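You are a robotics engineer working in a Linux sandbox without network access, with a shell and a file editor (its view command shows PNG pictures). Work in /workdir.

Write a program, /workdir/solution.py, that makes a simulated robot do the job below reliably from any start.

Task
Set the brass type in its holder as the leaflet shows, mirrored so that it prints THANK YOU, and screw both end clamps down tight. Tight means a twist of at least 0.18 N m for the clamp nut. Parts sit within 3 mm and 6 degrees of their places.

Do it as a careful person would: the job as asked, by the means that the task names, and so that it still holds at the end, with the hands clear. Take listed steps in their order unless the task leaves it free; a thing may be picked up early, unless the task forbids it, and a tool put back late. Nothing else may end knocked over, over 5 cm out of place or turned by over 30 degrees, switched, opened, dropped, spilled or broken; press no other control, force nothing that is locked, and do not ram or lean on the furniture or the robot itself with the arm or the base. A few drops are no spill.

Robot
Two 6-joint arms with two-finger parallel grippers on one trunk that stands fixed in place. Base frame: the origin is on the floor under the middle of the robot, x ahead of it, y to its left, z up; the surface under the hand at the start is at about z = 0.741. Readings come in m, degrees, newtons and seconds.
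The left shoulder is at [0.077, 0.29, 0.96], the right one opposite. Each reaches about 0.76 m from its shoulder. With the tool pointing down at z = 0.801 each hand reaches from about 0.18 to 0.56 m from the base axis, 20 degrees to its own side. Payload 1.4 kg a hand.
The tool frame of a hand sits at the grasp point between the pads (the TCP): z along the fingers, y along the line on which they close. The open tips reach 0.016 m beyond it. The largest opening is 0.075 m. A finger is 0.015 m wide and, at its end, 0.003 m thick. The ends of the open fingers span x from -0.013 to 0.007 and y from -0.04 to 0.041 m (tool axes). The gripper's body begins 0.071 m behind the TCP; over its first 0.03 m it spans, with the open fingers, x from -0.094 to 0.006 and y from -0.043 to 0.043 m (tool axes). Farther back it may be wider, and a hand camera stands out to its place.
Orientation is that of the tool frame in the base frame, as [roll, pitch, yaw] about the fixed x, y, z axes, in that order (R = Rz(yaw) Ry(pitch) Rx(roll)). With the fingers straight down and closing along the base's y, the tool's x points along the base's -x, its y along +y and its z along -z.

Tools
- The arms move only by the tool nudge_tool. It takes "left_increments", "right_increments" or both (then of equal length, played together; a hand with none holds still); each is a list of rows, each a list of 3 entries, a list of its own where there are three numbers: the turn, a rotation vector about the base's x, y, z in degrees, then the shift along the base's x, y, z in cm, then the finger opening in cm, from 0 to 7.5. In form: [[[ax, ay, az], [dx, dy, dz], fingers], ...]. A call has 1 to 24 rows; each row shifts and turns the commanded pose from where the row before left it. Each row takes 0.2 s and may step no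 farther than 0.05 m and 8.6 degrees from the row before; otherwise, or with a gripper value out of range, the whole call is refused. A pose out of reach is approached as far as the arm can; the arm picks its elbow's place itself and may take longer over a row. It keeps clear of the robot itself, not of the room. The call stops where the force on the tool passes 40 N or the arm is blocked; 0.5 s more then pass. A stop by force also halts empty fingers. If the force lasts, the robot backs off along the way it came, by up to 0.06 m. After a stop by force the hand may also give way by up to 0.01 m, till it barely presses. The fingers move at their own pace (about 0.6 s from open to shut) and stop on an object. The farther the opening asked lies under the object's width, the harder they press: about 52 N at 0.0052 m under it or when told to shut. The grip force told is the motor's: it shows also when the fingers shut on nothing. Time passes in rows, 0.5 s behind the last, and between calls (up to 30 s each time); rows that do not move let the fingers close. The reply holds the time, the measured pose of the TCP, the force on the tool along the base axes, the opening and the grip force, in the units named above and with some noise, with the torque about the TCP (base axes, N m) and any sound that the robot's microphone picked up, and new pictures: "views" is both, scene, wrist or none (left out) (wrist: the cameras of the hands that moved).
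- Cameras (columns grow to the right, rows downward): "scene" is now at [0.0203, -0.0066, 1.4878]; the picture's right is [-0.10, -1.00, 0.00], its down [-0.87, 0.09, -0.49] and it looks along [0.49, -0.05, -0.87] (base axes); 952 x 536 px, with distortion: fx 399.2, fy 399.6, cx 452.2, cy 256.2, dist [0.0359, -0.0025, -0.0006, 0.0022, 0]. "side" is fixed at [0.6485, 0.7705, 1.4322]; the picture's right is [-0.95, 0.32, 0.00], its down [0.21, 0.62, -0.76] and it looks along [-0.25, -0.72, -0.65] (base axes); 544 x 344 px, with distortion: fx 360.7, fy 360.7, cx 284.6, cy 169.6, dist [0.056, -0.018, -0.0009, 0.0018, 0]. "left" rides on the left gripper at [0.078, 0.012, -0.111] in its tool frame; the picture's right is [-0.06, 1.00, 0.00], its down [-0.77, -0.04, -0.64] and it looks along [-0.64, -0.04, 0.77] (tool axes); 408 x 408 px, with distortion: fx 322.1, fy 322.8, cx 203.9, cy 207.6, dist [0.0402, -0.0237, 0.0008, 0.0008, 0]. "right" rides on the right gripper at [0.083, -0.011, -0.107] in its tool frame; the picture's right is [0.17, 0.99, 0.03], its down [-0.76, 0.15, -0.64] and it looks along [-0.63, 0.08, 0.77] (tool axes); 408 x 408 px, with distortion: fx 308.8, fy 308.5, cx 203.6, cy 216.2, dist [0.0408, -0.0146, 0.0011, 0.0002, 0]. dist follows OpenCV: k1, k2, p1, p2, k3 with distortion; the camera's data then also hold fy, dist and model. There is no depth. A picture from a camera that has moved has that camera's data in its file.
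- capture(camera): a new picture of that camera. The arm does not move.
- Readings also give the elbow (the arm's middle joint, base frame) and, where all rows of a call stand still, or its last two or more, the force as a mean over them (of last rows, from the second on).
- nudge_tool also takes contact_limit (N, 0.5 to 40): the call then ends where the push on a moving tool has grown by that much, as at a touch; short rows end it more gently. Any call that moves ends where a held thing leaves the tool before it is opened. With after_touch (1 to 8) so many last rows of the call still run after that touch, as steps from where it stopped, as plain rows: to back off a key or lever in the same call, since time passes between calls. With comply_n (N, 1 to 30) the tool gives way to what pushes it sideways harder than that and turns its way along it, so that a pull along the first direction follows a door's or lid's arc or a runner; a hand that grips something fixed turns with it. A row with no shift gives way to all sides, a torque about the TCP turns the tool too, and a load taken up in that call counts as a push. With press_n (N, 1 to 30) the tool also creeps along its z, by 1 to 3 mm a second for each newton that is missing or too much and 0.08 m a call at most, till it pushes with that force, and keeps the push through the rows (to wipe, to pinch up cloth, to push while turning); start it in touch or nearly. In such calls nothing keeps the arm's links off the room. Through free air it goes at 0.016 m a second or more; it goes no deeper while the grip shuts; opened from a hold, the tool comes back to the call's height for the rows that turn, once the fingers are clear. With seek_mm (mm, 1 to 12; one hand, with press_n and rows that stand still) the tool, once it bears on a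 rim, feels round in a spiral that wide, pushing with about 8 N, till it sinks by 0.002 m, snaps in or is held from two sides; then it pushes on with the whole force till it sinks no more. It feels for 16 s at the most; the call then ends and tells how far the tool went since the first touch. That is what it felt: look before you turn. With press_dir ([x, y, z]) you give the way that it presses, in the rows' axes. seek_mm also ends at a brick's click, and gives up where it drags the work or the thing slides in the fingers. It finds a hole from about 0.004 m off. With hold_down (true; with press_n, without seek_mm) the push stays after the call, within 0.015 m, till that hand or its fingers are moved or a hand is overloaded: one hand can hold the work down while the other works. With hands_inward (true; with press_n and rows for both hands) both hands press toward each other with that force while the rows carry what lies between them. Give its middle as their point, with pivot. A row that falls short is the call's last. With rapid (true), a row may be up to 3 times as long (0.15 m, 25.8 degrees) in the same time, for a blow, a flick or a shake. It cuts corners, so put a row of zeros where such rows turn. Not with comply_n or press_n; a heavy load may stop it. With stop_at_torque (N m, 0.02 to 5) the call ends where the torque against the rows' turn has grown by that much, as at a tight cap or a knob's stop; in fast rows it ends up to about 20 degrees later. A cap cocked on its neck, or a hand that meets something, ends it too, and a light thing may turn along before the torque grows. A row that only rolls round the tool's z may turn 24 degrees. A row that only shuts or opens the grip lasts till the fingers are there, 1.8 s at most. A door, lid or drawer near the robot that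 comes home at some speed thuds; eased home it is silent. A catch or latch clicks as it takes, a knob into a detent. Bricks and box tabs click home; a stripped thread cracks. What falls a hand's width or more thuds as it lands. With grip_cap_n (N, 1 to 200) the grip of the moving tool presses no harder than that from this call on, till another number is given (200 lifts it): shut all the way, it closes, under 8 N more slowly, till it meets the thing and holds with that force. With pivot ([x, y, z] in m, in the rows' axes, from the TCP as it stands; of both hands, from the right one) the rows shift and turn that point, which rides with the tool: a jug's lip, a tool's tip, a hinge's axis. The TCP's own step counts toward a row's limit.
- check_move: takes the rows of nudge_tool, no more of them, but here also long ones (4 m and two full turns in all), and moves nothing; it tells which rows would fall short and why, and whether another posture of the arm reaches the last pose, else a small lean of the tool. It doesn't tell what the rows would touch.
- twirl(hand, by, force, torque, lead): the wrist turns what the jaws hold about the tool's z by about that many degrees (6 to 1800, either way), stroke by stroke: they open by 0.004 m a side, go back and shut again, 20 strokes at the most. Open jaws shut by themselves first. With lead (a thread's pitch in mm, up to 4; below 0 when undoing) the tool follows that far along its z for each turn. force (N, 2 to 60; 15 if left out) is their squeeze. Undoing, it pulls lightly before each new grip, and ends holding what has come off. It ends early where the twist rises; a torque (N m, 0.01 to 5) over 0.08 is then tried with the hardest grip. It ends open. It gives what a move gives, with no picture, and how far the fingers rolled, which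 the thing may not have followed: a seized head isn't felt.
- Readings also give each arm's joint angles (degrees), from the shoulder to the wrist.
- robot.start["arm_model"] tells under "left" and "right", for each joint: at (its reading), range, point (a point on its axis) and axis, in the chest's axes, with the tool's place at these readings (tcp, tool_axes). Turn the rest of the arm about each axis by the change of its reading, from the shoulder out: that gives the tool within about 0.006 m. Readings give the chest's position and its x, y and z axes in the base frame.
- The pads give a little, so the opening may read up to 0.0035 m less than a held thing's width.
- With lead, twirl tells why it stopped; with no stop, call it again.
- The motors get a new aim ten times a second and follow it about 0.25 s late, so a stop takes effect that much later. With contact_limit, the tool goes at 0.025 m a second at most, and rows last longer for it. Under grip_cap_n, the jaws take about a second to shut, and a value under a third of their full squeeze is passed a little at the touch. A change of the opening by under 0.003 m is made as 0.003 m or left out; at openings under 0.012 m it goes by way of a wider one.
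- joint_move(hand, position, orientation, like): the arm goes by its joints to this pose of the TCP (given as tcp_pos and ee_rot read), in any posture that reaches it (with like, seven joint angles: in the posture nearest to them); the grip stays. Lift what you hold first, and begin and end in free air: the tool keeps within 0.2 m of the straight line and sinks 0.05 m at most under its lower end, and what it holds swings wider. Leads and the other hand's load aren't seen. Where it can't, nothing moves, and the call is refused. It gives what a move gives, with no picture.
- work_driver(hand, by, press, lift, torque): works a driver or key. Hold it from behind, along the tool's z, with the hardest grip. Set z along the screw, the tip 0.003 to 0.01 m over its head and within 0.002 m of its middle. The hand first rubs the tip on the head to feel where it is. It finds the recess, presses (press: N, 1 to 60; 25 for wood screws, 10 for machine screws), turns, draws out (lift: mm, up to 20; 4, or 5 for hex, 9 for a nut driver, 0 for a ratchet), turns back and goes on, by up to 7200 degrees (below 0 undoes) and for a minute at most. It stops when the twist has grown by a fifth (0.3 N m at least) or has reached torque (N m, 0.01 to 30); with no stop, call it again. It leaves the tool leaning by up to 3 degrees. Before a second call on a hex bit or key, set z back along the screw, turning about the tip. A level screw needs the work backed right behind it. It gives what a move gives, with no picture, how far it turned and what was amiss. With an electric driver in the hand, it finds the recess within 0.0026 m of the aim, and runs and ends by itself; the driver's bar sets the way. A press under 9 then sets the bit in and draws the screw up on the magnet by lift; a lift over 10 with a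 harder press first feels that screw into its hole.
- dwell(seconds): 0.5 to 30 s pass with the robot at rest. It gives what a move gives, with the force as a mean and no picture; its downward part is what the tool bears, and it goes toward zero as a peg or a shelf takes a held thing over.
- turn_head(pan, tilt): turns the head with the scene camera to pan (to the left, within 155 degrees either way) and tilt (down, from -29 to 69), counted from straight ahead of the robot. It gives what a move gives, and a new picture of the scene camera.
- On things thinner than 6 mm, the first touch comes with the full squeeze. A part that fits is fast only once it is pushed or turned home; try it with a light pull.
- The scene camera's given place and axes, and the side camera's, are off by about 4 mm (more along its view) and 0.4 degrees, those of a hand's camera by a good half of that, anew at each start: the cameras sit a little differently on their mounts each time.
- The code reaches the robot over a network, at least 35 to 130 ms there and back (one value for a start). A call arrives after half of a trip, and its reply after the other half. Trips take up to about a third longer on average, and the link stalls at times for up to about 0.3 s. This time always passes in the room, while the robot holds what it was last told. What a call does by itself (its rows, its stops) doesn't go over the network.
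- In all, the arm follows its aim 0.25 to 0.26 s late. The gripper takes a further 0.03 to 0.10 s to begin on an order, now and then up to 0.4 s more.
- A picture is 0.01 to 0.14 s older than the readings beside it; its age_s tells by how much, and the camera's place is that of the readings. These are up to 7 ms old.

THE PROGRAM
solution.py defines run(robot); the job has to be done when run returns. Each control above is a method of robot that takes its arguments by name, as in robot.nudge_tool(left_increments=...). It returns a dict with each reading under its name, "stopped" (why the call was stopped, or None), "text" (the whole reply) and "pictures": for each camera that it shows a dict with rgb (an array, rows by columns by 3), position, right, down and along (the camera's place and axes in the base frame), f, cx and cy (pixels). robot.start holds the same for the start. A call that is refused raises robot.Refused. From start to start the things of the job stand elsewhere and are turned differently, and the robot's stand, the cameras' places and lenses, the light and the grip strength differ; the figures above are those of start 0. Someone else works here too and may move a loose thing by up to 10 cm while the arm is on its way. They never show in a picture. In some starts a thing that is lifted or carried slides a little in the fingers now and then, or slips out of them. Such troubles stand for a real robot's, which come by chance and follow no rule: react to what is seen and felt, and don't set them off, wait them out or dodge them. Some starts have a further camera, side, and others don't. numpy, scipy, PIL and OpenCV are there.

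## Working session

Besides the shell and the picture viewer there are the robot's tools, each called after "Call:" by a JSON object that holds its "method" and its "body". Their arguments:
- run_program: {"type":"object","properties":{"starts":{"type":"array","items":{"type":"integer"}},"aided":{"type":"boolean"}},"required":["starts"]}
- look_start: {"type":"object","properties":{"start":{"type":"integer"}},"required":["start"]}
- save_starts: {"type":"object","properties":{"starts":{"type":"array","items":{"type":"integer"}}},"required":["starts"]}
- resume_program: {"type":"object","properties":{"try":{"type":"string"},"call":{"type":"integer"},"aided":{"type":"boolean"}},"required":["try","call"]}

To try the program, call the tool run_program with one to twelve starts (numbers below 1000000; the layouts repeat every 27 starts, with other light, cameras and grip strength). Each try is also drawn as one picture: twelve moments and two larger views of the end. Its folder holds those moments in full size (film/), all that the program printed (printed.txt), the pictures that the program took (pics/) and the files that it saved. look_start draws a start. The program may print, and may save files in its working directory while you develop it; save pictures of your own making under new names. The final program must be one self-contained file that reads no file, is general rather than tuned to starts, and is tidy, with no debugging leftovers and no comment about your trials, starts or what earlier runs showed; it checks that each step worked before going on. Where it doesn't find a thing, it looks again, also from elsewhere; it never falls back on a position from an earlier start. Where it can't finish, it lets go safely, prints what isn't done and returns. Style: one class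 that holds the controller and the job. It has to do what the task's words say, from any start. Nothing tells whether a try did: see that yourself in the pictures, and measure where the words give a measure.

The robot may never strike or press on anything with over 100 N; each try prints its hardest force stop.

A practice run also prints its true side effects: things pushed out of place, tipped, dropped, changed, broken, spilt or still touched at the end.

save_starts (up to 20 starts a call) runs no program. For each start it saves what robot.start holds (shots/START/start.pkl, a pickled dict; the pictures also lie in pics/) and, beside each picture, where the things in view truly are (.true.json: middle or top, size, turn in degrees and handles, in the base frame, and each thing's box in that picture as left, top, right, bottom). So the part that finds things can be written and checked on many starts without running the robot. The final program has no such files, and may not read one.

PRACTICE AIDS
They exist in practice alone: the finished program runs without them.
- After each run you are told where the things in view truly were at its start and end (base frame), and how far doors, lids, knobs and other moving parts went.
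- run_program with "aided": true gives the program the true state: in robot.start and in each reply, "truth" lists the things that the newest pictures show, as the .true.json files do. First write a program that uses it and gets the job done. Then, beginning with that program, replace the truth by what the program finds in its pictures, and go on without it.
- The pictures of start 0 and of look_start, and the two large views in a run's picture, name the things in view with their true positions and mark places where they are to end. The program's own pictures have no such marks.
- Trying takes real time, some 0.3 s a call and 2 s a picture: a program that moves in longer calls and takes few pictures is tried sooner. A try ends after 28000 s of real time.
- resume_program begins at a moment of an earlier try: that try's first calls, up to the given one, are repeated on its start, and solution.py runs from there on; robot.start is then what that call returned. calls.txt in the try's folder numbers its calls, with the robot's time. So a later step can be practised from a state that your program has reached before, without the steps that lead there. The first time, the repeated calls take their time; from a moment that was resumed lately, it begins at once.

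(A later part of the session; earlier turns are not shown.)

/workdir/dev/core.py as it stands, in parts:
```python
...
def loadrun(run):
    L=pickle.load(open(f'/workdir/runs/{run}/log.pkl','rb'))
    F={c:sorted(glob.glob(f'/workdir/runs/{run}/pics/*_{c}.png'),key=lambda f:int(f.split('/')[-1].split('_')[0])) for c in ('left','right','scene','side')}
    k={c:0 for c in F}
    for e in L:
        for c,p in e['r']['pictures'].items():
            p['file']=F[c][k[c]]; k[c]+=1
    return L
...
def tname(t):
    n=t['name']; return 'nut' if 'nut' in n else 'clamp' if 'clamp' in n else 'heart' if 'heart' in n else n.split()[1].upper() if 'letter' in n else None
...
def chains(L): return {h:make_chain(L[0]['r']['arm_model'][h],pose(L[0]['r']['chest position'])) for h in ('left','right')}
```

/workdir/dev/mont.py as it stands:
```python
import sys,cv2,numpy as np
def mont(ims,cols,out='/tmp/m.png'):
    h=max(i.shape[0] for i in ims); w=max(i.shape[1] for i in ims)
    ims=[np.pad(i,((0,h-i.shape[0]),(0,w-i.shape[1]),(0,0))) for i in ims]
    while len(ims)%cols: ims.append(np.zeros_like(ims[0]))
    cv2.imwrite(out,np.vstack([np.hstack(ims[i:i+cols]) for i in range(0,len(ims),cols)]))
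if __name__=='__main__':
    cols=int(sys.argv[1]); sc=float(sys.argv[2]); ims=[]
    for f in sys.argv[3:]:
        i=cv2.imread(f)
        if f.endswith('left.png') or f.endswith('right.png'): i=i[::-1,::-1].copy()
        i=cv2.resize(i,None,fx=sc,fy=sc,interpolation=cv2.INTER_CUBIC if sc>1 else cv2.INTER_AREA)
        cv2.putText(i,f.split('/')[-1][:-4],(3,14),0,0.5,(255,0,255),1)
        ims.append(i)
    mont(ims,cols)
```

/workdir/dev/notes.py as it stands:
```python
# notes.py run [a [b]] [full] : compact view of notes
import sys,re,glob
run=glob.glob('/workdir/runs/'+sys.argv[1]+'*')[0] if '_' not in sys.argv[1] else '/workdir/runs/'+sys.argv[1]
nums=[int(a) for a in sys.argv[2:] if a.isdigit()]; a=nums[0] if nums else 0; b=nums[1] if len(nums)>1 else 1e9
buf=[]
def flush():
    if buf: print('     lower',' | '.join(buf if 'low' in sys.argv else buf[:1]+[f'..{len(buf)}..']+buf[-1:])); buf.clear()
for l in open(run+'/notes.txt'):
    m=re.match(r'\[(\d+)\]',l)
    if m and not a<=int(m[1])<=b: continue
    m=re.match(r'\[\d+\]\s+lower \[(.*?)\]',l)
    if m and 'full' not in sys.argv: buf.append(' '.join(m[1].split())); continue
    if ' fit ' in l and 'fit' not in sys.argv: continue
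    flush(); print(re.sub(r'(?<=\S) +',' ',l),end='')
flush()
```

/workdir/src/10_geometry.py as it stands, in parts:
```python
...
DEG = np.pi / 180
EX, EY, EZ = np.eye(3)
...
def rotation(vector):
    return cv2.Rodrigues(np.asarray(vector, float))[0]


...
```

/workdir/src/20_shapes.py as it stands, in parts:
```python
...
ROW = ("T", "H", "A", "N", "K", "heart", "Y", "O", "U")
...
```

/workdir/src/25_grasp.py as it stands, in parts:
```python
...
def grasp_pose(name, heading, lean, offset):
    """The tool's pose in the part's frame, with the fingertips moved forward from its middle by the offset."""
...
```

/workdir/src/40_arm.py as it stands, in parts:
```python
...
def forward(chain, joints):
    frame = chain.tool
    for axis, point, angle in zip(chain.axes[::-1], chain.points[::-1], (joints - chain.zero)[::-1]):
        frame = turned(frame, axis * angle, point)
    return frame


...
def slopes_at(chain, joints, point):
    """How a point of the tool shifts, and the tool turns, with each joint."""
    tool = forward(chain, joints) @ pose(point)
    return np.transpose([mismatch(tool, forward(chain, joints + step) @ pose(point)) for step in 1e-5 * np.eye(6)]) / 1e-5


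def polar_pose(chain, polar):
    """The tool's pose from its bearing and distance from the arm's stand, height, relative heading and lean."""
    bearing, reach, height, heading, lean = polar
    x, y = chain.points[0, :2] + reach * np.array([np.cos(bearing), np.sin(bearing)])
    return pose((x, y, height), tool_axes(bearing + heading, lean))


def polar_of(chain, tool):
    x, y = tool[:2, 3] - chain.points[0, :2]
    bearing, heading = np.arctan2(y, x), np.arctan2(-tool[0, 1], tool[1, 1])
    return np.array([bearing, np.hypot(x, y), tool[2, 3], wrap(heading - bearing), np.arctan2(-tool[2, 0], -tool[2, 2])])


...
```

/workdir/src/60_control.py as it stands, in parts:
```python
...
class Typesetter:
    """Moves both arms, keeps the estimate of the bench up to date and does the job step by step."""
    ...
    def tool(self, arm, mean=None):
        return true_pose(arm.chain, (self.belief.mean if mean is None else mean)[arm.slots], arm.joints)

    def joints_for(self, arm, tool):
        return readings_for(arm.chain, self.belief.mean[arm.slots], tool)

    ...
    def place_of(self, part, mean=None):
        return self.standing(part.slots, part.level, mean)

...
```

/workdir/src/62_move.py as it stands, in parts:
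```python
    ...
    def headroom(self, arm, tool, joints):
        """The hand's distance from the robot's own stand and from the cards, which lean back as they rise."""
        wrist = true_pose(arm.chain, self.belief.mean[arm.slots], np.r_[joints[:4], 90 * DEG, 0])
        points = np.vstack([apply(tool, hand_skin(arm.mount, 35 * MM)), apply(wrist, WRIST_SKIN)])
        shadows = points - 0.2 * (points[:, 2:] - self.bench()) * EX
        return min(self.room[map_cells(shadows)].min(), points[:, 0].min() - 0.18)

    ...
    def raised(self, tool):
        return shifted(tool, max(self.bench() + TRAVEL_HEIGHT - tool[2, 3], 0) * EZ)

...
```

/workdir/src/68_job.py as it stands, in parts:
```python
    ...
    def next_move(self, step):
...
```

Call:
{"method": "run_program", "body": {"starts": [2,0], "aided": true}}

```text
start 2: the program ran to its end; ended at 852 s after 575 calls; force stops 0; side effects: none; picture: runs/031_start2/film.png
truly, at the start (base frame, m): letter t type middle [0.328, -0.044, 0.753], turned 154.0 degrees; letter h type middle [0.581, 0.067, 0.753], turned 82.0 degrees; letter a type middle [0.425, -0.025, 0.753], turned -116.0 degrees; letter n type middle [0.61, -0.333, 0.753], turned -32.0 degrees; letter k type middle [0.437, -0.252, 0.753], turned -79.0 degrees; heart type middle [0.556, -0.146, 0.753], turned 53.0 degrees; letter y type middle [0.403, 0.05, 0.753], turned -108.0 degrees; letter o type middle [0.335, 0.004, 0.753], turned 135.0 degrees; letter u type middle [0.625, -0.171, 0.753], turned 36.0 degrees; end clamp middle [0.348, -0.296, 0.747], turned 103.0 degrees; end clamp middle [0.505, 0.29, 0.747], turned 108.0 degrees; clamp nut middle [0.607, -0.396, 0.747], turned 67.0 degrees; clamp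 nut middle [0.529, -0.283, 0.747], turned -168.0 degrees
truly, at the end (base frame, m): letter t type middle [0.482, -0.113, 0.765], turned -90.0 degrees; letter h type middle [0.482, -0.097, 0.765], turned -90.0 degrees; letter a type middle [0.482, -0.079, 0.765], turned -90.0 degrees; letter n type middle [0.483, -0.061, 0.765], turned 90.0 degrees; letter k type middle [0.482, -0.044, 0.765], turned -90.0 degrees; heart type middle [0.301, -0.043, 0.753], turned 135.0 degrees; letter y type middle [0.403, 0.05, 0.753], turned -108.0 degrees; letter o type middle [0.335, 0.004, 0.753], turned 135.0 degrees; letter u type middle [0.625, -0.171, 0.753], turned 36.0 degrees; end clamp middle [0.482, -0.147, 0.759], turned -90.0 degrees; end clamp middle [0.505, 0.29, 0.747], turned 108.0 degrees; clamp nut middle [0.607, -0.396, 0.747], turned 67.0 degrees; clamp nut middle [0.482, -0.16, 0.77], turned 23.0 degrees
heart: there is no free way for the right arm
heart: there is no free way for the right arm
heart: there is no free way for the right arm
heart: there is no free way for the right arm
heart: there is no free way for the right arm
heart: there is no free way for the right arm
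heart: there is no free way for the right arm
calls 575 pics 88 t 852 real 805 cpu 30

start 0: the program ran to its end; ended at 1469 s after 922 calls; force stops 0; side effects: none; picture: runs/031_start0/film.png
truly, at the start (base frame, m): letter t type middle [0.441, 0.245, 0.752], turned -104.0 degrees; letter h type middle [0.341, -0.052, 0.752], turned 72.0 degrees; letter a type middle [0.357, 0.162, 0.752], turned 87.0 degrees; letter n type middle [0.454, -0.304, 0.752], turned 43.0 degrees; letter k type middle [0.259, -0.16, 0.752], turned 57.0 degrees; heart type middle [0.606, 0.135, 0.752], turned -130.0 degrees; letter y type middle [0.614, -0.141, 0.752], turned -157.0 degrees; letter o type middle [0.536, -0.016, 0.752], turned -7.0 degrees; letter u type middle [0.465, 0.355, 0.752], turned -119.0 degrees; end clamp middle [0.339, -0.099, 0.746], turned -20.0 degrees; end clamp middle [0.309, 0.184, 0.746], turned -151.0 degrees; clamp nut middle [0.578, -0.199, 0.747], turned 157.0 degrees; clamp nut middle [0.337, 0.075, 0.747], turned -122.0 degrees; proof card middle [0.741, -0.192, 0.847], turned -85.0 degrees
truly, at the end (base frame, m): letter t type middle [0.442, -0.06, 0.764], turned -91.0 degrees; letter h type middle [0.443, -0.043, 0.764], turned 89.0 degrees; letter a type middle [0.443, -0.025, 0.764], turned -91.0 degrees; letter n type middle [0.443, -0.007, 0.764], turned 89.0 degrees; letter k type middle [0.443, 0.01, 0.764], turned -91.0 degrees; heart type middle [0.443, 0.028, 0.764], turned -91.0 degrees; letter y type middle [0.443, 0.048, 0.764], turned -91.0 degrees; letter o type middle [0.443, 0.067, 0.764], turned 90.0 degrees; letter u type middle [0.444, 0.088, 0.764], turned -91.0 degrees; end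 clamp middle [0.442, -0.093, 0.758], turned -91.0 degrees; end clamp middle [0.444, 0.122, 0.758], turned 89.0 degrees; clamp nut middle [0.444, 0.134, 0.77], turned 68.0 degrees; clamp nut middle [0.442, -0.105, 0.77], turned 14.0 degrees; glitter jar middle [0.651, -0.606, 0.769], turned -133.0 degrees
A: the A is not where it was
calls 922 pics 135 t 1469 real 1356 cpu 35
```

View /workdir/runs/031_start0/film.png

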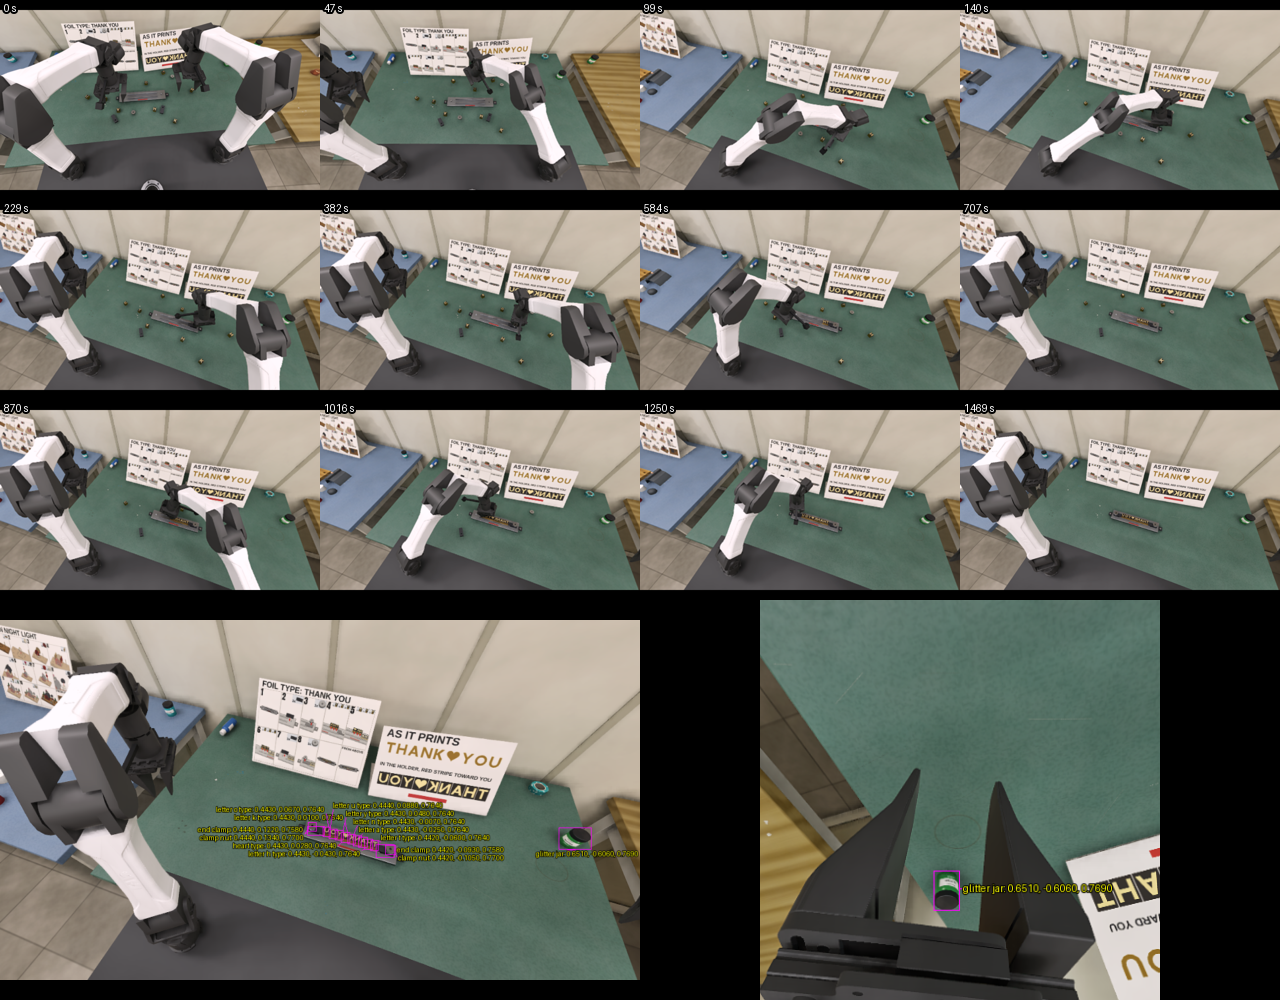

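```bash
cd /workdir; python3 dev/notes.py 031_start0 | grep -v -e lower -e CHECKP -e recognise -e mount -e width -e 'moved by' | cut -c1-130 | head -150
```

```text
[53] MOVE clamp left 0.0 22.0 0.0 True 1.2
[63] grasp error [ 0.4 0.6 -0.7 0. -0.1 -0.2]
[71] over [-3.9 -3. 19.9 -0.9 0.7 0. ]
[89] touched down [ 0.2 0.2 0.5 0.2 0.2 -0.2]
[93] SITS clamp [ 2. -0.3 0. 0. 0. -0.3]
[93] MOVE nut right 150.0 15.0 0.0 True 1.05
[104] grasp error [-0.7 4.7 0.7 -0.9 0. 0.3]
[113] over [-3.1 -1.4 10.2 -0.4 0.4 0.1]
[120] touched down [ 0.5 0.3 0.9 -0.3 -0.9 0.1]
[122] stroke 194.64 [ 0.4 0.1 3.6 -0.4 -0.1 0.4] 0.1 24.7
[123] pulled [-0.4 -0.1 1.5 -0. 0.1 -0. ] [-0.1 -1. -6.3]
[125] STROKES right 210.0 15.0 195.0
[131] regrip [ 0.3 -0.5 0.3 -0. -0.1 0. ]
[134] twist 10.72 10.01 [ -6. -15. 10.] [ 1.7 0.7 -1.6]
[135] twist 13.72 12.72 [11. -4. 10.] [1.8 0. 0.2]
[136] twist 16.72 15.74 [0. 4. 7.] [5.1 1.5 1.1]
[137] twist 19.72 18.73 [-4. 26. 6.] [3.9 2.2 0.6]
[138] twist 22.72 22.33 [-8. 33. 7.] [6.5 1.9 1.8]
[139] twist 25.72 25.15 [-10. 38. 2.] [5.6 1.9 1. ]
[141] stroke 388.9 [ 0.5 -0.7 -0.6 -0.4 -0.1 0.7] 0.06 24.1
[145] regrip [ 1.1 -0.4 -0.6 0. 0.2 0.3]
[148] twist 20.22 19.27 [ 9. -15. 5.] [ 1.8 -0.6 -0.9]
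[149] twist 23.22 22.37 [ 9. -22. 7.] [3.9 1.1 1.2]
[150] twist 26.22 25.33 [ 1. -21. 6.] [3.2 2.2 0.5]
[151] twist 29.22 28.49 [ -1. -15. 9.] [3.9 0.8 0. ]
[152] twist 32.22 31.17 [ 1. -22. 6.] [3.8 1.5 0.7]
[153] twist 35.22 34.33 [ -1. -11. 12.] [3.7 1.1 0.6]
[155] twist 55.14 54.23 [-5. 18. 9.] [5.1 2.2 0.1]
[156] twist 58.14 57.38 [ 3. 0. 10.] [ 3. 1.3 -0.1]
[157] twist 61.14 60.14 [ 0. -10. 8.] [4.1 1.3 0.3]
[158] twist 64.14 63.22 [-5. 8. 8.] [3.1 1.2 0.3]
[159] twist 67.14 66.15 [-5. 7. 10.] [ 0.5 -0.1 1.4]
[160] twist 70.14 69.25 [-2. -4. 14.] [ 3.9 1.8 -1.2]
[162] stroke 582.75 [ 0.3 -0.8 -0.5 -0.4 0.2 1.2] 0.04 24.8
[167] regrip [ 0.9 -1.7 0.6 0. -0.1 0.1]
[170] twist 34.2 33.26 [-6. -4. 3.] [-0.8 0. -0.9]
[171] twist 37.2 36.18 [ 2. -14. 9.] [ 1.6 -0.1 0.2]
[172] twist 40.2 38.96 [-2. -6. 7.] [3.9 1.2 0.4]
[173] twist 43.2 42.29 [-11. 1. 4.] [3.8 1.8 0.9]
[174] twist 46.2 45.0 [-10. 7. 14.] [ 1.4 -0.8 1.9]
[175] twist 49.2 48.3 [-4. -7. 6.] [4.5 1.2 1. ]
[177] stroke 776.66 [-0.1 0.6 0.7 -0.4 0.1 1.1] 0.05 24.1
[181] regrip [ 0.8 -1.3 0.9 0.1 -0.1 0.1]
[184] stroke 970.54 [-0.2 0.8 0.8 -0.4 -0. 1.1] 0.1 24.8
[188] regrip [ 1.9 -1.3 -0.3 0.1 0.1 0. ]
[191] stroke 1164.19 [ 0.5 -0.1 -0.2 0.2 -0. 1.3] 0.05 24.1
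[196] regrip [ 2.4 -1.6 -0.5 -0. 0.1 -0. ]
[199] stroke 1357.94 [-0.1 1.2 -0.7 0.2 -0. 1.3] 0.1 24.7
[203] regrip [ 2.1 -1.3 -0.3 0.1 0.1 -0.2]
[206] stroke 1551.74 [ 0. 0.8 -0.4 0. 0.1 1.2] 0.07 24.2
[210] regrip [ 3.1 -1.4 -0.8 0.1 -0.2 -0.3]
[213] twist 32.2 31.08 [ -2. -16. 7.] [3.2 1.3 1. ]
[214] twist 35.2 34.35 [-1. 6. 8.] [4.5 1.5 0.5]
[215] twist 38.2 37.19 [ 8. -15. 4.] [4.6 1.5 0.3]
[216] twist 41.2 40.35 [ 3. -16. 7.] [2.8 0.7 0. ]
[217] twist 44.2 43.4 [ 3. -23. 7.] [ 2.6 -0.1 -0.7]
[218] twist 47.2 46.57 [ 8. 22. 10.] [5. 1.6 0.4]
[220] stroke 1745.62 [-0.4 1.1 -0.9 -0.2 -0.3 1.1] 0.07 24.5
[225] regrip [ 1.1 -2.3 0.4 -0.3 -0.1 -0.3]
[228] stroke 1939.33 [-0.4 2. -0. 0.1 -0.1 1.3] 0.13 24.6
[232] regrip [-0.1 -0.6 0.6 -0. -0.2 -0.1]
[235] twist 32.5 31.08 [-6. 35. 6.] [4.9 1.3 1.2]
[236] twist 35.5 33.98 [ 6. 3. 14.] [4.8 2. 1.3]
[237] twist 38.5 36.66 [ 1. 4. 16.] [3.9 1.2 2. ]
[238] twist 41.5 39.42 [ 1. -8. 24.] [ 1.4 -1. 0.2]
[239] twist 44.5 42.02 [-1. 5. 28.] [3.9 1.2 0.9]
[240] twist 47.5 44.68 [ 2. 9. 36.] [ 0.1 -0.1 0.9]
[243] twist 187.09 184.43 [-15. 18. 32.] [4.5 2.4 1.5]
[244] twist 190.09 185.74 [-18. 20. 57.] [2.3 1.6 1.1]
[245] twist 193.09 189.11 [-10. 17. 51.] [ 0.5 1.5 -0.1]
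[245] TIGHT 2128.44
[247] MOVE T left 0.0 15.0 0.0 True 0.7
[263] grasp error [ 0.7 1.6 0.7 -0.5 -0.2 -0.1]
[271] over [-4.7 -2.2 15.5 0.1 -0.2 0.5]
[286] touched down [ 0.3 0.5 0.2 0.2 -0.9 0.2]
[290] SITS T [0.3 0.4 0. 0. 0. 0.6]
[290] MOVE H right 0.0 15.0 0.0 True 0.78
[305] grasp error [ 0.2 0.2 1.2 0.2 -0. 0.2]
[313] over [ 3.9 -0.3 16.3 -0. -0.1 -0.2]
[328] touched down [ 0.6 -0.5 -0.3 -0.7 1.4 -0.1]
[332] SITS H [ -0.8 0.6 0. 0. 0. 179.4]
[332] MOVE A left 345.0 15.0 -5.5 True 3.2
[338] SETBACK the A is not where it was
[347] MOVE A left 0.0 15.0 -5.5 True 1.64
[355] grasp error [-1. 0.9 -0.5 -0.5 -0.1 -0.1]
[364] over [-5.4 -0.6 15.8 -0.4 0. 0.3]
[376] touched down [ 0.3 0.3 0.3 -0.9 -1.6 0.2]
[380] SITS A [0.6 0.1 0. 0. 0. 0. ]
[380] MOVE N right 0.0 15.0 0.0 True 0.55
[393] grasp error [ 1.2 1.1 0.5 0.1 0.1 -0.1]
[401] over [ 4.4 1.1 14.9 0.1 0.2 0.1]
[418] touched down [ 0.2 -0. -0.4 -0.4 0.6 -0.1]
[422] SITS N [ -0.4 0.4 0. 0. 0. 180. ]
[422] MOVE K left 180.0 29.0 0.0 False 4.0
[435] grasp error [ 1.1 -1.1 0.6 -0.2 0.4 -0.3]
[447] touched down [-1.9 0.5 -0.6 -0.2 0.7 -0.6]
[451] MOVE K right 180.0 15.0 2.0 True 0.9
[463] grasp error [ 0. -0.6 -0.8 0.1 0.1 0. ]
[472] SLID [ 0.6 -0. -1. 0.1 -4.4 -0.1]
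[472] over [-1.7 -1.9 14.1 -0.4 -4.6 -0.2]
[486] touched down [ 0.6 -0.3 -1.7 -0. -5.3 -0.3]
[490] SITS K [ 0.1 -0. 0. 0. 0. -0.1]
[490] MOVE heart left 90.0 36.0 0.0 False 4.62
[501] grasp error [ 0.8 -1.5 -1.4 0.1 0.1 0.1]
[513] touched down [-0.7 1.6 -0.9 0.3 0.1 0. ]
[517] MOVE heart right 180.0 15.0 0.0 True 0.55
[530] grasp error [-0.7 -1.1 -0.4 0.2 -0.1 0.1]
[539] over [-2.6 -1.9 11.3 -0.2 -0.5 0. ]
[553] touched down [-0.4 0.3 0.2 0.9 -1. 0.1]
[557] SITS heart [-0. 0.3 0. 0. 0. -1. ]
[557] MOVE Y right 165.0 36.0 4.0 True 5.56
[567] grasp error [ 0.8 -0.5 -1.6 -0.2 0.4 0.1]
[575] over [-3.2 -2.3 14.2 -0.3 -0.4 -0. ]
[588] touched down [ 0.1 -0.1 0.5 0.3 -1.3 -0.9]
[592] SITS Y [-0.8 -0. 0. 0. 0. -1.9]
[592] MOVE O right 180.0 22.0 2.0 True 1.51
[601] grasp error [ 0.5 -0.8 -0.3 0.2 0.3 -0. ]
[609] over [-3.4 -1.6 15.6 -0.5 -0.4 0.2]
[623] touched down [-0.2 0.4 0.1 0.6 -1.2 0.1]
[627] SITS O [-0.1 0.2 0. 0. 0. -3.1]
[627] MOVE U left 15.0 15.0 -7.0 True 3.54
[641] grasp error [ 0.4 1.9 -0.3 -0.3 0.3 0.9]
[649] over [-3. -1. 15.4 -0.1 0.1 -0.1]
[664] touched down [-0.3 -0.1 -0.9 -0. -0.7 -0.2]
[668] SITS U [-0.9 0.1 0. 0. 0. 0.1]
[668] MOVE clamp left 180.0 5.0 0.0 True 1.08
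[679] grasp error [ 0.9 0.8 -0.2 -0.3 0. -0.2]
[688] over [ 3.6 2.3 23.5 0.7 -0.3 -0. ]
[697] touched down [ 0.6 0.1 16. 0.6 0.9 0.5]
[701] SLID [-0.2 -0. 0.4 -0.1 2.2 0.1]
[701] over [ 1.9 -0.8 27.5 -0. 2.3 -0.1]
[710] touched down [ 0.7 1.2 16. 0.3 2.5 -0.2]
[712] SLID [-0.2 0. -0.9 -0.1 -1.7 0. ]
[714] over [ 2.8 -1.6 27.4 -0.2 -0.1 0. ]
[743] touched down [-0.1 0.1 -1.6 0. 1.7 0.1]
[747] SITS clamp [-0.3 0.4 0. 0. 0. -0.7]
[747] MOVE nut right 30.0 22.0 0.0 False 4.43
[760] grasp error [1.6 0.5 1. 0.6 0.5 0.1]
[772] touched down [ 0.8 1.6 0. 0.3 -0.5 -0.1]
[776] MOVE nut left 330.0 15.0 0.0 True 1.05
[789] grasp error [ 0.8 0.1 0.5 -0.1 0.2 0. ]
[798] over [-1.6 -0.3 13.8 -0.1 0.1 -0.2]
[806] touched down [-0.4 -0.1 0.5 -0.1 -0.4 -0.2]
[808] stroke 194.18 [ 1.3 1.3 3.4 -0.4 0.3 0.8] 0.06 24.2
[809] pulled [-0.8 0.5 1.7 0.1 0.1 -0.2] [-0.6 0. -5.4]
[811] STROKES left 330.0 15.0 195.0
[817] regrip [ 1.6 0. -0.7 -0.1 -0.3 0.2]
[820] twist 11.5 10.36 [-3. -6. 9.] [-1.3 -0.2 -1.4]
[821] twist 14.5 13.37 [-15. -19. 10.] [ 2.7 0.1 -0.5]
[822] twist 17.5 16.32 [-9. -8. 4.] [ 4.2 -1.7 -0.3]
```

```bash
cd /workdir; python3 dev/notes.py 031_start2 | grep -e MOVE -e SITS -e SETB -e TIGHT -e SLID -e touched -e 'grasp err' -e pulled | cut -c1-110; python3 dev/notes.py 031_start0 93 106 low;  python3 dev/notes.py 031_start0 714 743 low; ls runs/031_start2/*.pkl | tail -3; cat dev/t_plan.py
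```

```text
[55] MOVE clamp right 180.0 15.0 0.0 True 0.46
[64] grasp error [ 0.3 -0.8 -0.7 0.4 -0.3 -0.4]
[93] touched down [ 0.2 0.2 0.7 0.3 -0.2 0.3]
[97] SITS clamp [-1.4 -0.1 0. 0. 0. 0.6]
[97] MOVE nut right 105.0 15.0 0.0 True 1.05
[107] grasp error [-0.7 2.7 0.4 -0.6 -0.2 0.1]
[125] touched down [ 0.7 0.1 0.4 -0.1 -0.3 0.1]
[128] pulled [-0.2 -0.1 1.6 -0. 0.1 -0.5] [-1.2 -1.3 -6.7]
[304] TIGHT 1982.79
[306] MOVE T right 180.0 15.0 0.0 True 0.57
[317] grasp error [-0.2 -0.1 -0.5 -0.3 -0.1 0. ]
[342] touched down [-0.5 0.9 0.1 0.3 -0.6 0.3]
[346] SITS T [-1.6 0.4 0. 0. 0. 0.6]
[346] MOVE H left 270.0 29.0 0.0 False 4.17
[359] grasp error [-1.1 0.5 -0.3 -0.2 0.8 0. ]
[372] touched down [ 3.2 -0.3 -0.9 0.1 -0.7 0.3]
[376] MOVE H right 180.0 15.0 2.0 True 1.05
[390] grasp error [ 0.2 0.2 -0.5 0.4 0.1 0.3]
[403] touched down [-1.1 -3.4 8.7 -0.3 -1. 0.3]
[422] touched down [-0.2 0.4 0.7 0.2 -0.5 -0.5]
[426] SITS H [-1.4 0.1 0. 0. 0. -0.7]
[426] MOVE A right 180.0 15.0 2.0 True 1.18
[436] grasp error [ 1.4 0.5 -0.5 0.1 0.4 0. ]
[450] touched down [-0.8 -1.8 8.8 0.1 -1.3 0.2]
[469] touched down [-0.3 0.6 0.5 0.1 -0.6 -0.5]
[473] SITS A [-1.5 0.3 0. 0. 0. -0.7]
[473] MOVE N right 195.0 29.0 2.0 True 4.05
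[483] grasp error [ 1.3 -0.1 -1.6 -0.4 0.3 0.3]
[505] touched down [-1.3 1.1 0.4 0.7 -1.5 -0.6]
[509] SITS N [-2.2 0.3 0. 0. 0. -0.8]
[509] MOVE K right 180.0 15.0 4.0 True 1.25
[519] grasp error [-0. 1.4 0.4 -0.3 0.2 0. ]
[541] touched down [-0.6 0.4 -0.1 0.7 -1.1 -0.4]
[545] SITS K [-0.9 0.1 0. 0. 0. 0.1]
[545] MOVE heart right 0.0 15.0 0.0 False 3.06
[555] grasp error [ 2.1 1.3 -0.5 -0.6 -0.1 0. ]
[567] touched down [ 0.3 3.9 -0.8 0.8 0.1 -0.2]
[571] MOVE heart right 180.0 5.0 0.0 True 1.88
[572] SETBACK there is no free way for the right arm
[572] MOVE heart right 180.0 5.0 0.0 True 1.88
[572] SETBACK there is no free way for the right arm
[572] MOVE heart right 180.0 5.0 0.0 True 1.88
[572] SETBACK there is no free way for the right arm
[572] MOVE heart right 180.0 5.0 0.0 True 1.88
[572] SETBACK there is no free way for the right arm
[572] MOVE heart right 180.0 5.0 0.0 True 1.88
[572] SETBACK there is no free way for the right arm
[572] MOVE heart right 180.0 5.0 0.0 True 1.88
[572] SETBACK there is no free way for the right arm
[572] MOVE heart right 180.0 5.0 0.0 True 1.88
[572] SETBACK there is no free way for the right arm
[93] SITS clamp [ 2. -0.3 0. 0. 0. -0.3]
[93] CHECKPOINT step nut
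[93] MOVE nut right 150.0 15.0 0.0 True 1.05
     lower -2.1 0.5 6.6 | -4.1 0.2 2.4 | -5. 0.3 -0.5
[104] grasp error [-0.7 4.7 0.7 -0.9 0. 0.3]
[105] width 24.7 25.4
[106] moved by closing [-2. -2.9 -0. -0.5 0.3 -0. ]
[714] over [ 2.8 -1.6 27.4 -0.2 -0.1 0. ]
     lower 0.4 3.2 31.4 | -0.9 2.3 29. | 0.2 1.9 28.6 | 0.1 0.9 28.4 | 0.8 -0. 27.9 | 1.3 0.1 27.8 | 1.1 0. 27.1 | -0.1 0.3 25.1 | 0.5 0.1 25. | -0.3 0.4 24.2 | -0.1 0.4 24.2 | 0.2 0.4 23. | 0.5 -0.6 22.6 | 1.9 -0.3 22.5 | 1.6 -0.3 21.2 | 0.6 -0.2 19.9 | 0. -0.2 18.8 | -0.3 0. 16.7 | 0.6 -0.2 15.6 | -0.1 -0.1 13.9 | -0.7 -0.1 12.1 | -0.7 -0. 10.4 | -0.2 -0. 8.3 | -0.3 0. 6.7 | -0.4 -0.1 5.1 | -0. -0.1 3.5 | 0.1 -0.1 3.2 | -0.1 -0.1 2.6 | -0.1 -0.1 2.4
[743] touched down [-0.1 0.1 -1.6 0. 1.7 0.1]
runs/031_start2/cp572.pkl
runs/031_start2/cp97.pkl
runs/031_start2/log.pkl
import glob,re,sys,time,pickle
src=''.join(open(f).read() for f in sorted(glob.glob('/workdir/src/*.py')))
exec(''.join(l for l in src.splitlines(True) if not re.match(r'\s*self\.(note\w*|say)\(',l)))
from lib import truth
from core import tname,tpose
def setup(st):
    S=pickle.load(open(f'/workdir/shots/{st}/start.pkl','rb')); s=Typesetter(Record(start=S)); T=[t for t in truth(st) if tname(t)]
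    z=T[0]['foot_top_z'][0]; s.belief.mean[s.bench_slot]=z
    for a in s.arms: a.mount=inverse(make_view(S['pictures'][a.hand]).pose)@a.reading
    s.room=np.ones((661,361))
    for t in T: P=tpose(t,z); s.parts.append(Record(name=tname(t),level=0.,slots=add_unknowns(s.belief,[*P[:2,3],yaw_of(P)],[1,1,1])))
    v=make_view(S['pictures']['scene']); H=guess_holder(bench_map(v,v.pose,z+.011))
    if H is None: return None
    s.belief.mean[s.holder_slots]=[*H[:2,3],yaw_of(H)]; return s
if __name__=='__main__':
  for st in map(int,sys.argv[1:]):
    s=setup(st); t0=time.time(); out=[]
    if s is None: print(st,'no holder'); continue
    for step in leaflet():
        c=[p for p in s.parts if p.name==step.name and p.level==0]
        if not c: out.append(step.name+'?'); continue
        p=c[0]; txt=step.name[:2]
        for k in range(3):
            m=s.plan(p,s.holder()@step.seat)
            if m is None: txt+=':FAIL'; break
            txt+=f":{m.arm.hand[0]}{m.lean/DEG:.0f}{m.offset*1e3:+.0f}"+('s' if abs(m.heading-squared(p.name,m.heading))>.01 else ''); s.belief.mean[p.slots]=[*m.place[:2,3],yaw_of(m.place)]
            if m.final: p.level=m.place[2,3]-s.bench(); txt+=f'({m.effort:.0f})'; break
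        out.append(txt)
    print(st,f'{time.time()-t0:.0f}s',' '.join(out))
```

```bash
cd /workdir/dev; cat > t_low.py <<'E'
from core import *
import re
def episodes(run):
    LL=loadrun(run); L={e['n']:e for e in LL}; ch=chains(loadrun('031_start0')); out=[]; cur=[]
    for l in open(f'/workdir/runs/{run}/notes.txt'):
        m=re.match(r'\[(\d+)\]\s+lower \[(.*?)\]',l)
        if not m: continue
        n=int(m[1]); e=np.array(m[2].split(),float)
        if cur and n!=cur[-1][0]+1: out.append(cur); cur=[]
        cur.append((n,e))
    out.append(cur); res=[]
    for ep in out:
        if len(ep)<3: continue
        h=L[ep[1][0]]['hand']; rows=[]
        for n,e in ep:
            k=n
            while 'cmd' not in L[k]: k-=1
            rows.append(np.r_[e,L[k]['cmd'][h]/DEG,L[n]['q'][h]/DEG])
        rows=np.array(rows); q=rows[0,9:]*DEG; T=forward(ch[h],q); p=polar_of(ch[h],T)
        res.append(Record(run=run,n=ep[0][0],hand=h,e=rows[:,:3],c=rows[:,3:9],q=rows[:,9:],polar=p,J=rotation(p[0]*EZ).T@slopes_at(ch[h],q,.02*EZ)[:3]*DEG*1e3))
    return res
if __name__=='__main__':
    E=[e for r in sys.argv[1:] for e in episodes(r)]
    np.set_printoptions(precision=1,linewidth=200)
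    for e in E[4:40:3]:
        lag=e.c-e.q
        print(e.n,e.hand,'r %.2f'%e.polar[1],'J',e.J[0,1:4],'dq3 %.2f'%np.mean(np.diff(e.c[:,2])))
        for nm,x in (('rad',e.e[:,0]),('off',lag@e.J[0]),('l2',10*lag[:,1]),('l3',10*lag[:,2]),('l4',10*lag[:,3])): print('  ',nm,' '.join(('%4.1f' if nm in('rad','off') else '%4.0f')%v for v in x[:16]))
E
python3 t_low.py 031_start0
```

```text
255 left r 0.38 J [-3.5 -7.2 -4.6] dq3 0.06
   rad  0.8  2.4 -0.2 -0.1 -0.8 -1.0  3.8  4.4  1.8
   off  3.3  1.2  3.0  3.1  3.8  4.6  0.5 -0.9  0.9
   l2   15   15   14   16   14   14   14   16   14
   l3  -11  -10  -10  -10  -10  -11   -9  -10   -9
   l4    0    2   -1   -3   -3   -4    3    6    2
313 right r 0.47 J [-3.1 -6.3 -4.6] dq3 0.16
   rad  2.5  1.8  1.3 -0.0  0.3  0.2 -0.1  0.3  0.4  0.4  0.5  0.8  0.7  0.8  0.8
   off -2.4 -2.5 -2.9 -2.3 -2.6 -2.7 -2.6 -2.9 -3.2 -3.3 -3.7 -4.2 -4.6 -5.0 -5.4
   l2    6    4    5    6    7    8    6    6    3    4    4    3    4    4    4
   l3    3    5    6    2   -1   -2    1    0    3    5    7    7    9   12   15
   l4   -3   -4   -5   -2    3    4    0    2    1   -2   -4   -2   -5   -8  -12
388 right r 0.39 J [-3.5 -7.3 -4.6] dq3 0.08
   rad  0.3 -0.1  0.3 -1.0 -1.0 -1.5
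   off -3.9 -3.6 -4.0 -2.8 -2.1 -0.9
   l2    6    5    7    7    6    5
   l3    4    5    3    1    1    2
   l4   -2   -3   -1   -1   -2   -4
442 left r 0.39 J [-3.5 -7.6 -4.3] dq3 0.05
   rad -3.2 -3.0 -2.9 -0.0  0.0
   off -0.1  0.3  0.9 -1.1 -1.1
   l2    5    7    9   11   13
   l3    2    3    3    0    1
   l4   -7  -11  -16   -7  -10
498 left r 0.57 J [-3.3 -6.  -4. ] dq3 -0.01
   rad  1.2 -3.1 -0.6 -2.0
   off -4.1 -0.7 -2.4 -0.6
   l2    9    7    8    7
   l3    2   -3   -1   -3
   l4   -0   -1    0    0
539 right r 0.51 J [-3.1 -5.6 -4.6] dq3 0.23
   rad  0.3  0.0 -1.0  0.8  0.6  1.0  0.4  0.4  0.5  0.1  0.4  0.4  0.5  0.5
   off -0.4 -0.3  0.7 -0.4 -0.7 -1.4 -1.7 -1.9 -2.2 -2.1 -2.4 -2.6 -2.9 -3.0
   l2    3    4    3    4    3    3    3    4    3    6    6    6    6    7
   l3    0    0    2    1    5    7    8    5    7    3    3    5    8   11
   l4   -1   -2   -6   -2   -7   -8   -8   -4   -6   -3   -2   -5   -8  -11
598 right r 0.56 J [-3.3 -5.2 -4.5] dq3 -0.11
   rad  1.2 -0.8 -0.7 -1.0
   off -2.8 -1.8 -1.4 -0.8
   l2   13    9   11    7
   l3   -3   -2   -3   -2
   l4    0   -0   -1   -1
649 left r 0.43 J [-3.2 -6.7 -4.6] dq3 0.07
   rad -2.3 -1.7 -0.8 -2.2 -0.2 -0.2  0.0  0.6  0.2 -0.0 -0.3 -0.3 -0.2 -0.2 -0.2
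   off -1.6 -1.5 -1.7  0.1 -1.1 -1.0 -1.0 -1.6 -1.5 -1.4 -1.1 -1.0 -0.8 -0.6 -0.4
   l2    6    6    6    6    6    7    8    7    8    8    6    6    8   10   11
   l3    2    2    2    1    1    2   -0    2   -0    1    1    1    1    1    2
   l4   -4   -4   -5   -6   -3   -6   -3   -5   -2   -4   -4   -4   -6   -7   -9
701 left r 0.42 J [-3.1 -6.6 -4.6] dq3 0.08
   rad  0.0 -1.0 -1.7 -0.0  0.3 -1.5 -1.4 -1.5 -1.3
   off -2.6 -1.8 -0.6 -1.6 -1.9 -0.2  0.4  1.3  1.8
   l2    7    5    6    5    7    3    4    6    8
   l3    6    5    1    2    2    2    3    4    4
   l4   -7   -6   -3   -3   -3   -5   -9  -12  -15
767 right r 0.40 J [-3.7 -7.5 -4.5] dq3 0.05
   rad -2.9 -2.9 -2.9  1.8  1.8
   off -1.5 -0.8 -0.1 -4.0 -4.9
   l2    7    9   11   13   15
   l3    3    4    4    2    3
   l4   -7  -12  -16   -5   -6
```

```bash
cd /workdir/dev; cat > cp.py <<'E'
import glob,re,sys,time,pickle
src=''.join(open(f).read() for f in sorted(glob.glob('/workdir/src/*.py')))
exec(''.join(l for l in src.splitlines(True) if not re.match(r'\s*self\.(note\w*|say|checkpoint)\(',l)))
np.set_printoptions(precision=3,suppress=True,linewidth=200)
def load(run,n):
    s=Typesetter.__new__(Typesetter); vars(s).update(pickle.load(open(f'/workdir/runs/{run}/cp{n}.pkl','rb'))); return s
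E
python3 - <<'E'
from cp import *
s=load('031_start2',572); step=[x for x in s.steps if not x.part][0]; part,m=s.next_move(step); arm=m.arm
a=s.raised(s.tool(arm)); b=s.raised(s.place_of(part)@grasp_pose(part.name,m.heading,m.lean,m.offset))
A,B=polar_of(arm.chain,a),polar_of(arm.chain,b)
for t in np.linspace(0,1,8):
    p=A+t*(B-A); T=polar_pose(arm.chain,p); q=s.joints_for(arm,T); print(p/[DEG,1,1,DEG,DEG],q/DEG,s.headroom(arm,T,q))
for a in s.arms: print(a.lag/DEG)
from core import loadrun
L=loadrun('031_start0')
for e in L[660:]:
    if e['r']['pictures']:
        u=[t['centre'][1] for t in e['r']['truth'] if t['name']=='letter u type']; print(e['n'],u,end=' ')
E
```

```text
[46.865  0.346  0.827 88.029 15.351] [ 47.056  22.627 111.344  42.685  73.821 -87.248] 0.02788624743074447
[46.964  0.347  0.827 62.334 13.872] [ 47.84   21.565 113.074  35.84   76.986 -60.13 ] 0.04502136967810205
[47.063  0.347  0.827 36.639 12.393] [ 48.229  21.797 112.968  32.281  81.986 -34.171] 0.050593839255059614
[47.163  0.348  0.827 10.943 10.915] [ 47.972  22.871 111.52   32.059  87.234  -9.279] 0.03943299938863659
[ 47.262   0.348   0.826 -14.752   9.436] [ 47.06   24.15  109.654  34.271  91.512  15.01 ] 0.004918270149021853
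[ 47.361   0.349   0.826 -40.447   7.957] [ 45.702  25.022 108.389  37.602  94.14   39.118] -0.006486589314544933
[ 47.461   0.349   0.826 -66.142   6.479] [ 44.257  25.013 108.543  40.735  94.951  63.34 ] -0.0026575346521073018
[ 47.56    0.35    0.826 -91.837   5.   ] [ 43.188  23.893 110.47   42.676  94.196  87.964] 0.015408255066339915
[[ 0.3    0.647  0.397  0.463  0.362  0.208]
 [-0.346 -0.925 -0.142 -0.359 -0.551 -0.409]]
[[ 0.566  0.791  0.347  0.61   0.513  0.512]
 [-0.393 -0.82  -0.604 -0.442 -0.291 -0.282]]
668 [0.089] 672 [0.089] 674 [0.089] 681 [0.089] 686 [0.089] 688 [0.089] 699 [0.089] 701 [0.089] 712 [0.089] 714 [0.089] 747 [0.088] 753 [0.088] 755 [0.088] 762 [0.088] 766 [0.088] 776 [0.088] 782 [0.088] 784 [0.088] 791 [0.088] 796 [0.088] 798 [0.088] 816 [0.088] 837 [0.088] 866 [0.088] 895 [0.088] 
```

```bash
cd /workdir/dev; python3 show.py 031_start0 2 1.6 93 627 668 747
```

```text
(no output)
```

View /tmp/m.png

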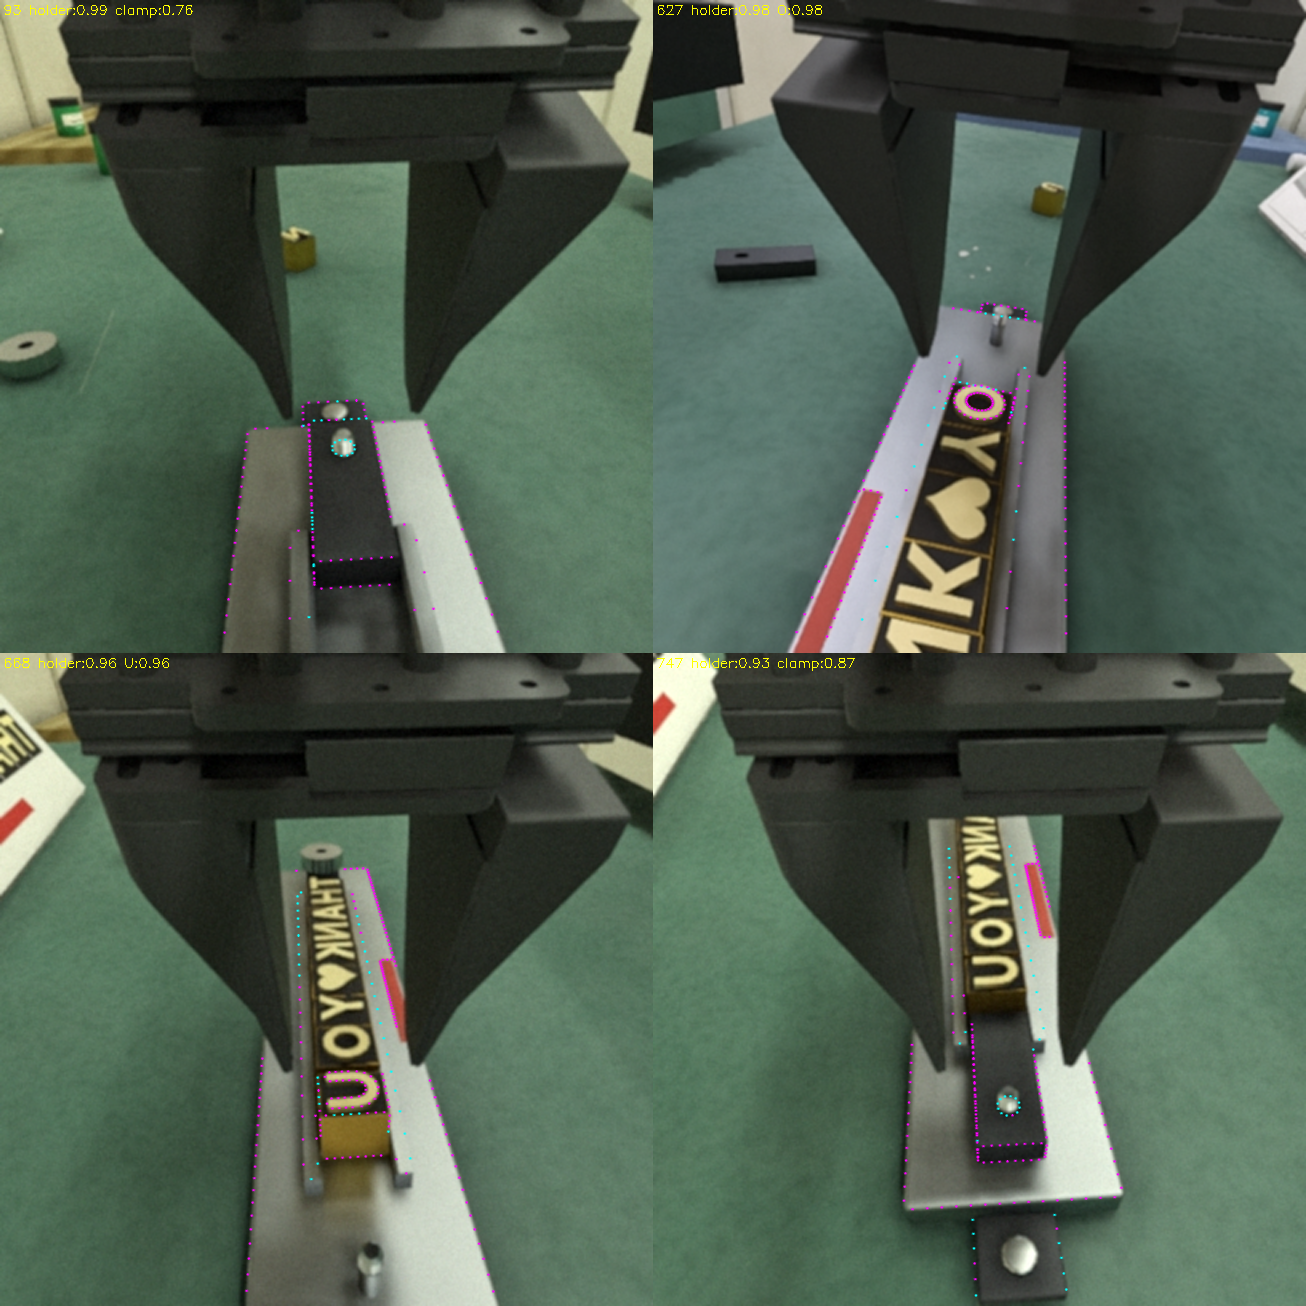

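```bash
cd /workdir/dev; python3 - <<'E'
from core import *
for run in ('031_start0','031_start2'):
  L=loadrun(run); last={}
  for e in L[250:]:
    if e['r']['pictures']:
        for t in e['r']['truth']:
            n=tname(t)
            if n in ROW and abs(t['centre'][2]-.7645)<.002 and last.get(n)!=(t['centre'],t['yaw']): last[n]=(t['centre'],t['yaw']); print(e['n'],n,t['centre'],t['yaw'],t['size'] if run[-1]=='0' else '')
E
python3 notes.py 031_start0 627 668 low fit
```

```text
290 T [0.442, -0.058, 0.764] -91.0 [0.016, 0.021, 0.023]
332 T [0.442, -0.06, 0.764] -91.0 [0.016, 0.021, 0.023]
332 H [0.442, -0.043, 0.764] 89.0 [0.017, 0.021, 0.023]
380 A [0.443, -0.024, 0.764] -91.0 [0.018, 0.021, 0.023]
401 A [0.443, -0.025, 0.764] -90.0 [0.018, 0.021, 0.023]
422 H [0.443, -0.043, 0.764] 89.0 [0.017, 0.021, 0.023]
422 A [0.443, -0.025, 0.764] -91.0 [0.018, 0.021, 0.023]
422 N [0.443, -0.007, 0.764] 89.0 [0.018, 0.021, 0.023]
490 K [0.443, 0.01, 0.764] -91.0 [0.016, 0.021, 0.023]
557 heart [0.443, 0.029, 0.764] -91.0 [0.021, 0.021, 0.023]
592 heart [0.443, 0.029, 0.764] -92.0 [0.021, 0.021, 0.023]
592 Y [0.443, 0.048, 0.764] -92.0 [0.018, 0.021, 0.023]
627 heart [0.443, 0.028, 0.764] -91.0 [0.021, 0.021, 0.023]
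627 Y [0.443, 0.048, 0.764] -91.0 [0.018, 0.021, 0.023]
627 O [0.443, 0.067, 0.764] 90.0 [0.019, 0.021, 0.023]
668 U [0.444, 0.089, 0.764] -91.0 [0.017, 0.021, 0.023]
747 U [0.444, 0.088, 0.764] -91.0 [0.017, 0.021, 0.023]
346 T [0.482, -0.113, 0.765] -90.0 
426 H [0.482, -0.097, 0.765] -90.0 
473 A [0.482, -0.079, 0.765] -91.0 
492 A [0.482, -0.077, 0.766] -90.0 
509 A [0.482, -0.079, 0.765] -90.0 
509 N [0.483, -0.061, 0.765] 89.0 
527 N [0.483, -0.061, 0.765] 90.0 
545 K [0.482, -0.044, 0.765] -90.0 
[627] fit holder 0.98 131 [-0.8 0.3 1.2 0.2 0. 0. ]
[627] fit track O 0.98 72 [-0.5 -0.4 -0.7 0.1 -1.4 -3.8]
[627] SITS O [-0.1 0.2 0. 0. 0. -3.1]
[627] CHECKPOINT step U
[627] MOVE U left 15.0 15.0 -7.0 True 3.54
[633] fit track U 0.94 87 [ 2.2 -0. -0.8 0.1 -0.4 2.1]
[635] fit track U 0.89 99 [ 0.4 0.1 -0.7 0.4 -0.1 1.9]
     lower -1.9 0. 5.5 | -1.4 -0.1 5.4 | -1.9 -0.3 4.1 | 0.4 -0.4 2.2 | 2.4 -0.2 1.8 | 2.8 -0.3 1. | 2. -0.2 0.2
[641] grasp error [ 0.4 1.9 -0.3 -0.3 0.3 0.9]
[642] width 20.2 21.0
[643] fit grip 0.94 56 [ 1.7 -0.2 -1.1 -0.1 -0.4 0.2]
[643] moved by closing [ 0.1 0.8 0. 0.2 -0. 14.2]
[647] fit grip 0.93 56 [-0.1 -0. -0.1 0.1 0.5 0. ]
[647] fit holder 0.98 112 [-0.4 1.4 0. 0.2 0.1 0. ]
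[649] fit grip 0.87 56 [-0.2 -0. -0. 0.1 0.5 -0. ]
[649] fit holder 0.96 86 [-1. 0.5 -0.4 0. 0.2 -0.1]
[649] over [-3. -1. 15.4 -0.1 0.1 -0.1]
     lower -2.3 2.1 19.4 | -1.7 1.5 17.5 | -0.8 1. 16.8 | -2.2 0.4 14.4 | -0.2 0. 13. | -0.2 0. 13. | 0. 0.3 11.2 | 0.6 0.3 10.3 | 0.2 0.2 8.8 | -0. 0. 7.6 | -0.3 0.2 5.1 | -0.3 0.2 3.6 | -0.2 0.2 3.3 | -0.2 0.2 3.2 | -0.2 0.2 3.1
[664] touched down [-0.3 -0.1 -0.9 -0. -0.7 -0.2]
[668] fit holder 0.96 153 [ 0.7 0.3 1.7 0.1 -0.2 -0.2]
[668] fit track U 0.96 69 [ 0.2 0.1 -1.1 -0.2 -0.6 0.2]
[668] SITS U [-0.9 0.1 0. 0. 0. 0.1]
[668] CHECKPOINT step clamp
[668] MOVE clamp left 180.0 5.0 0.0 True 1.08
```

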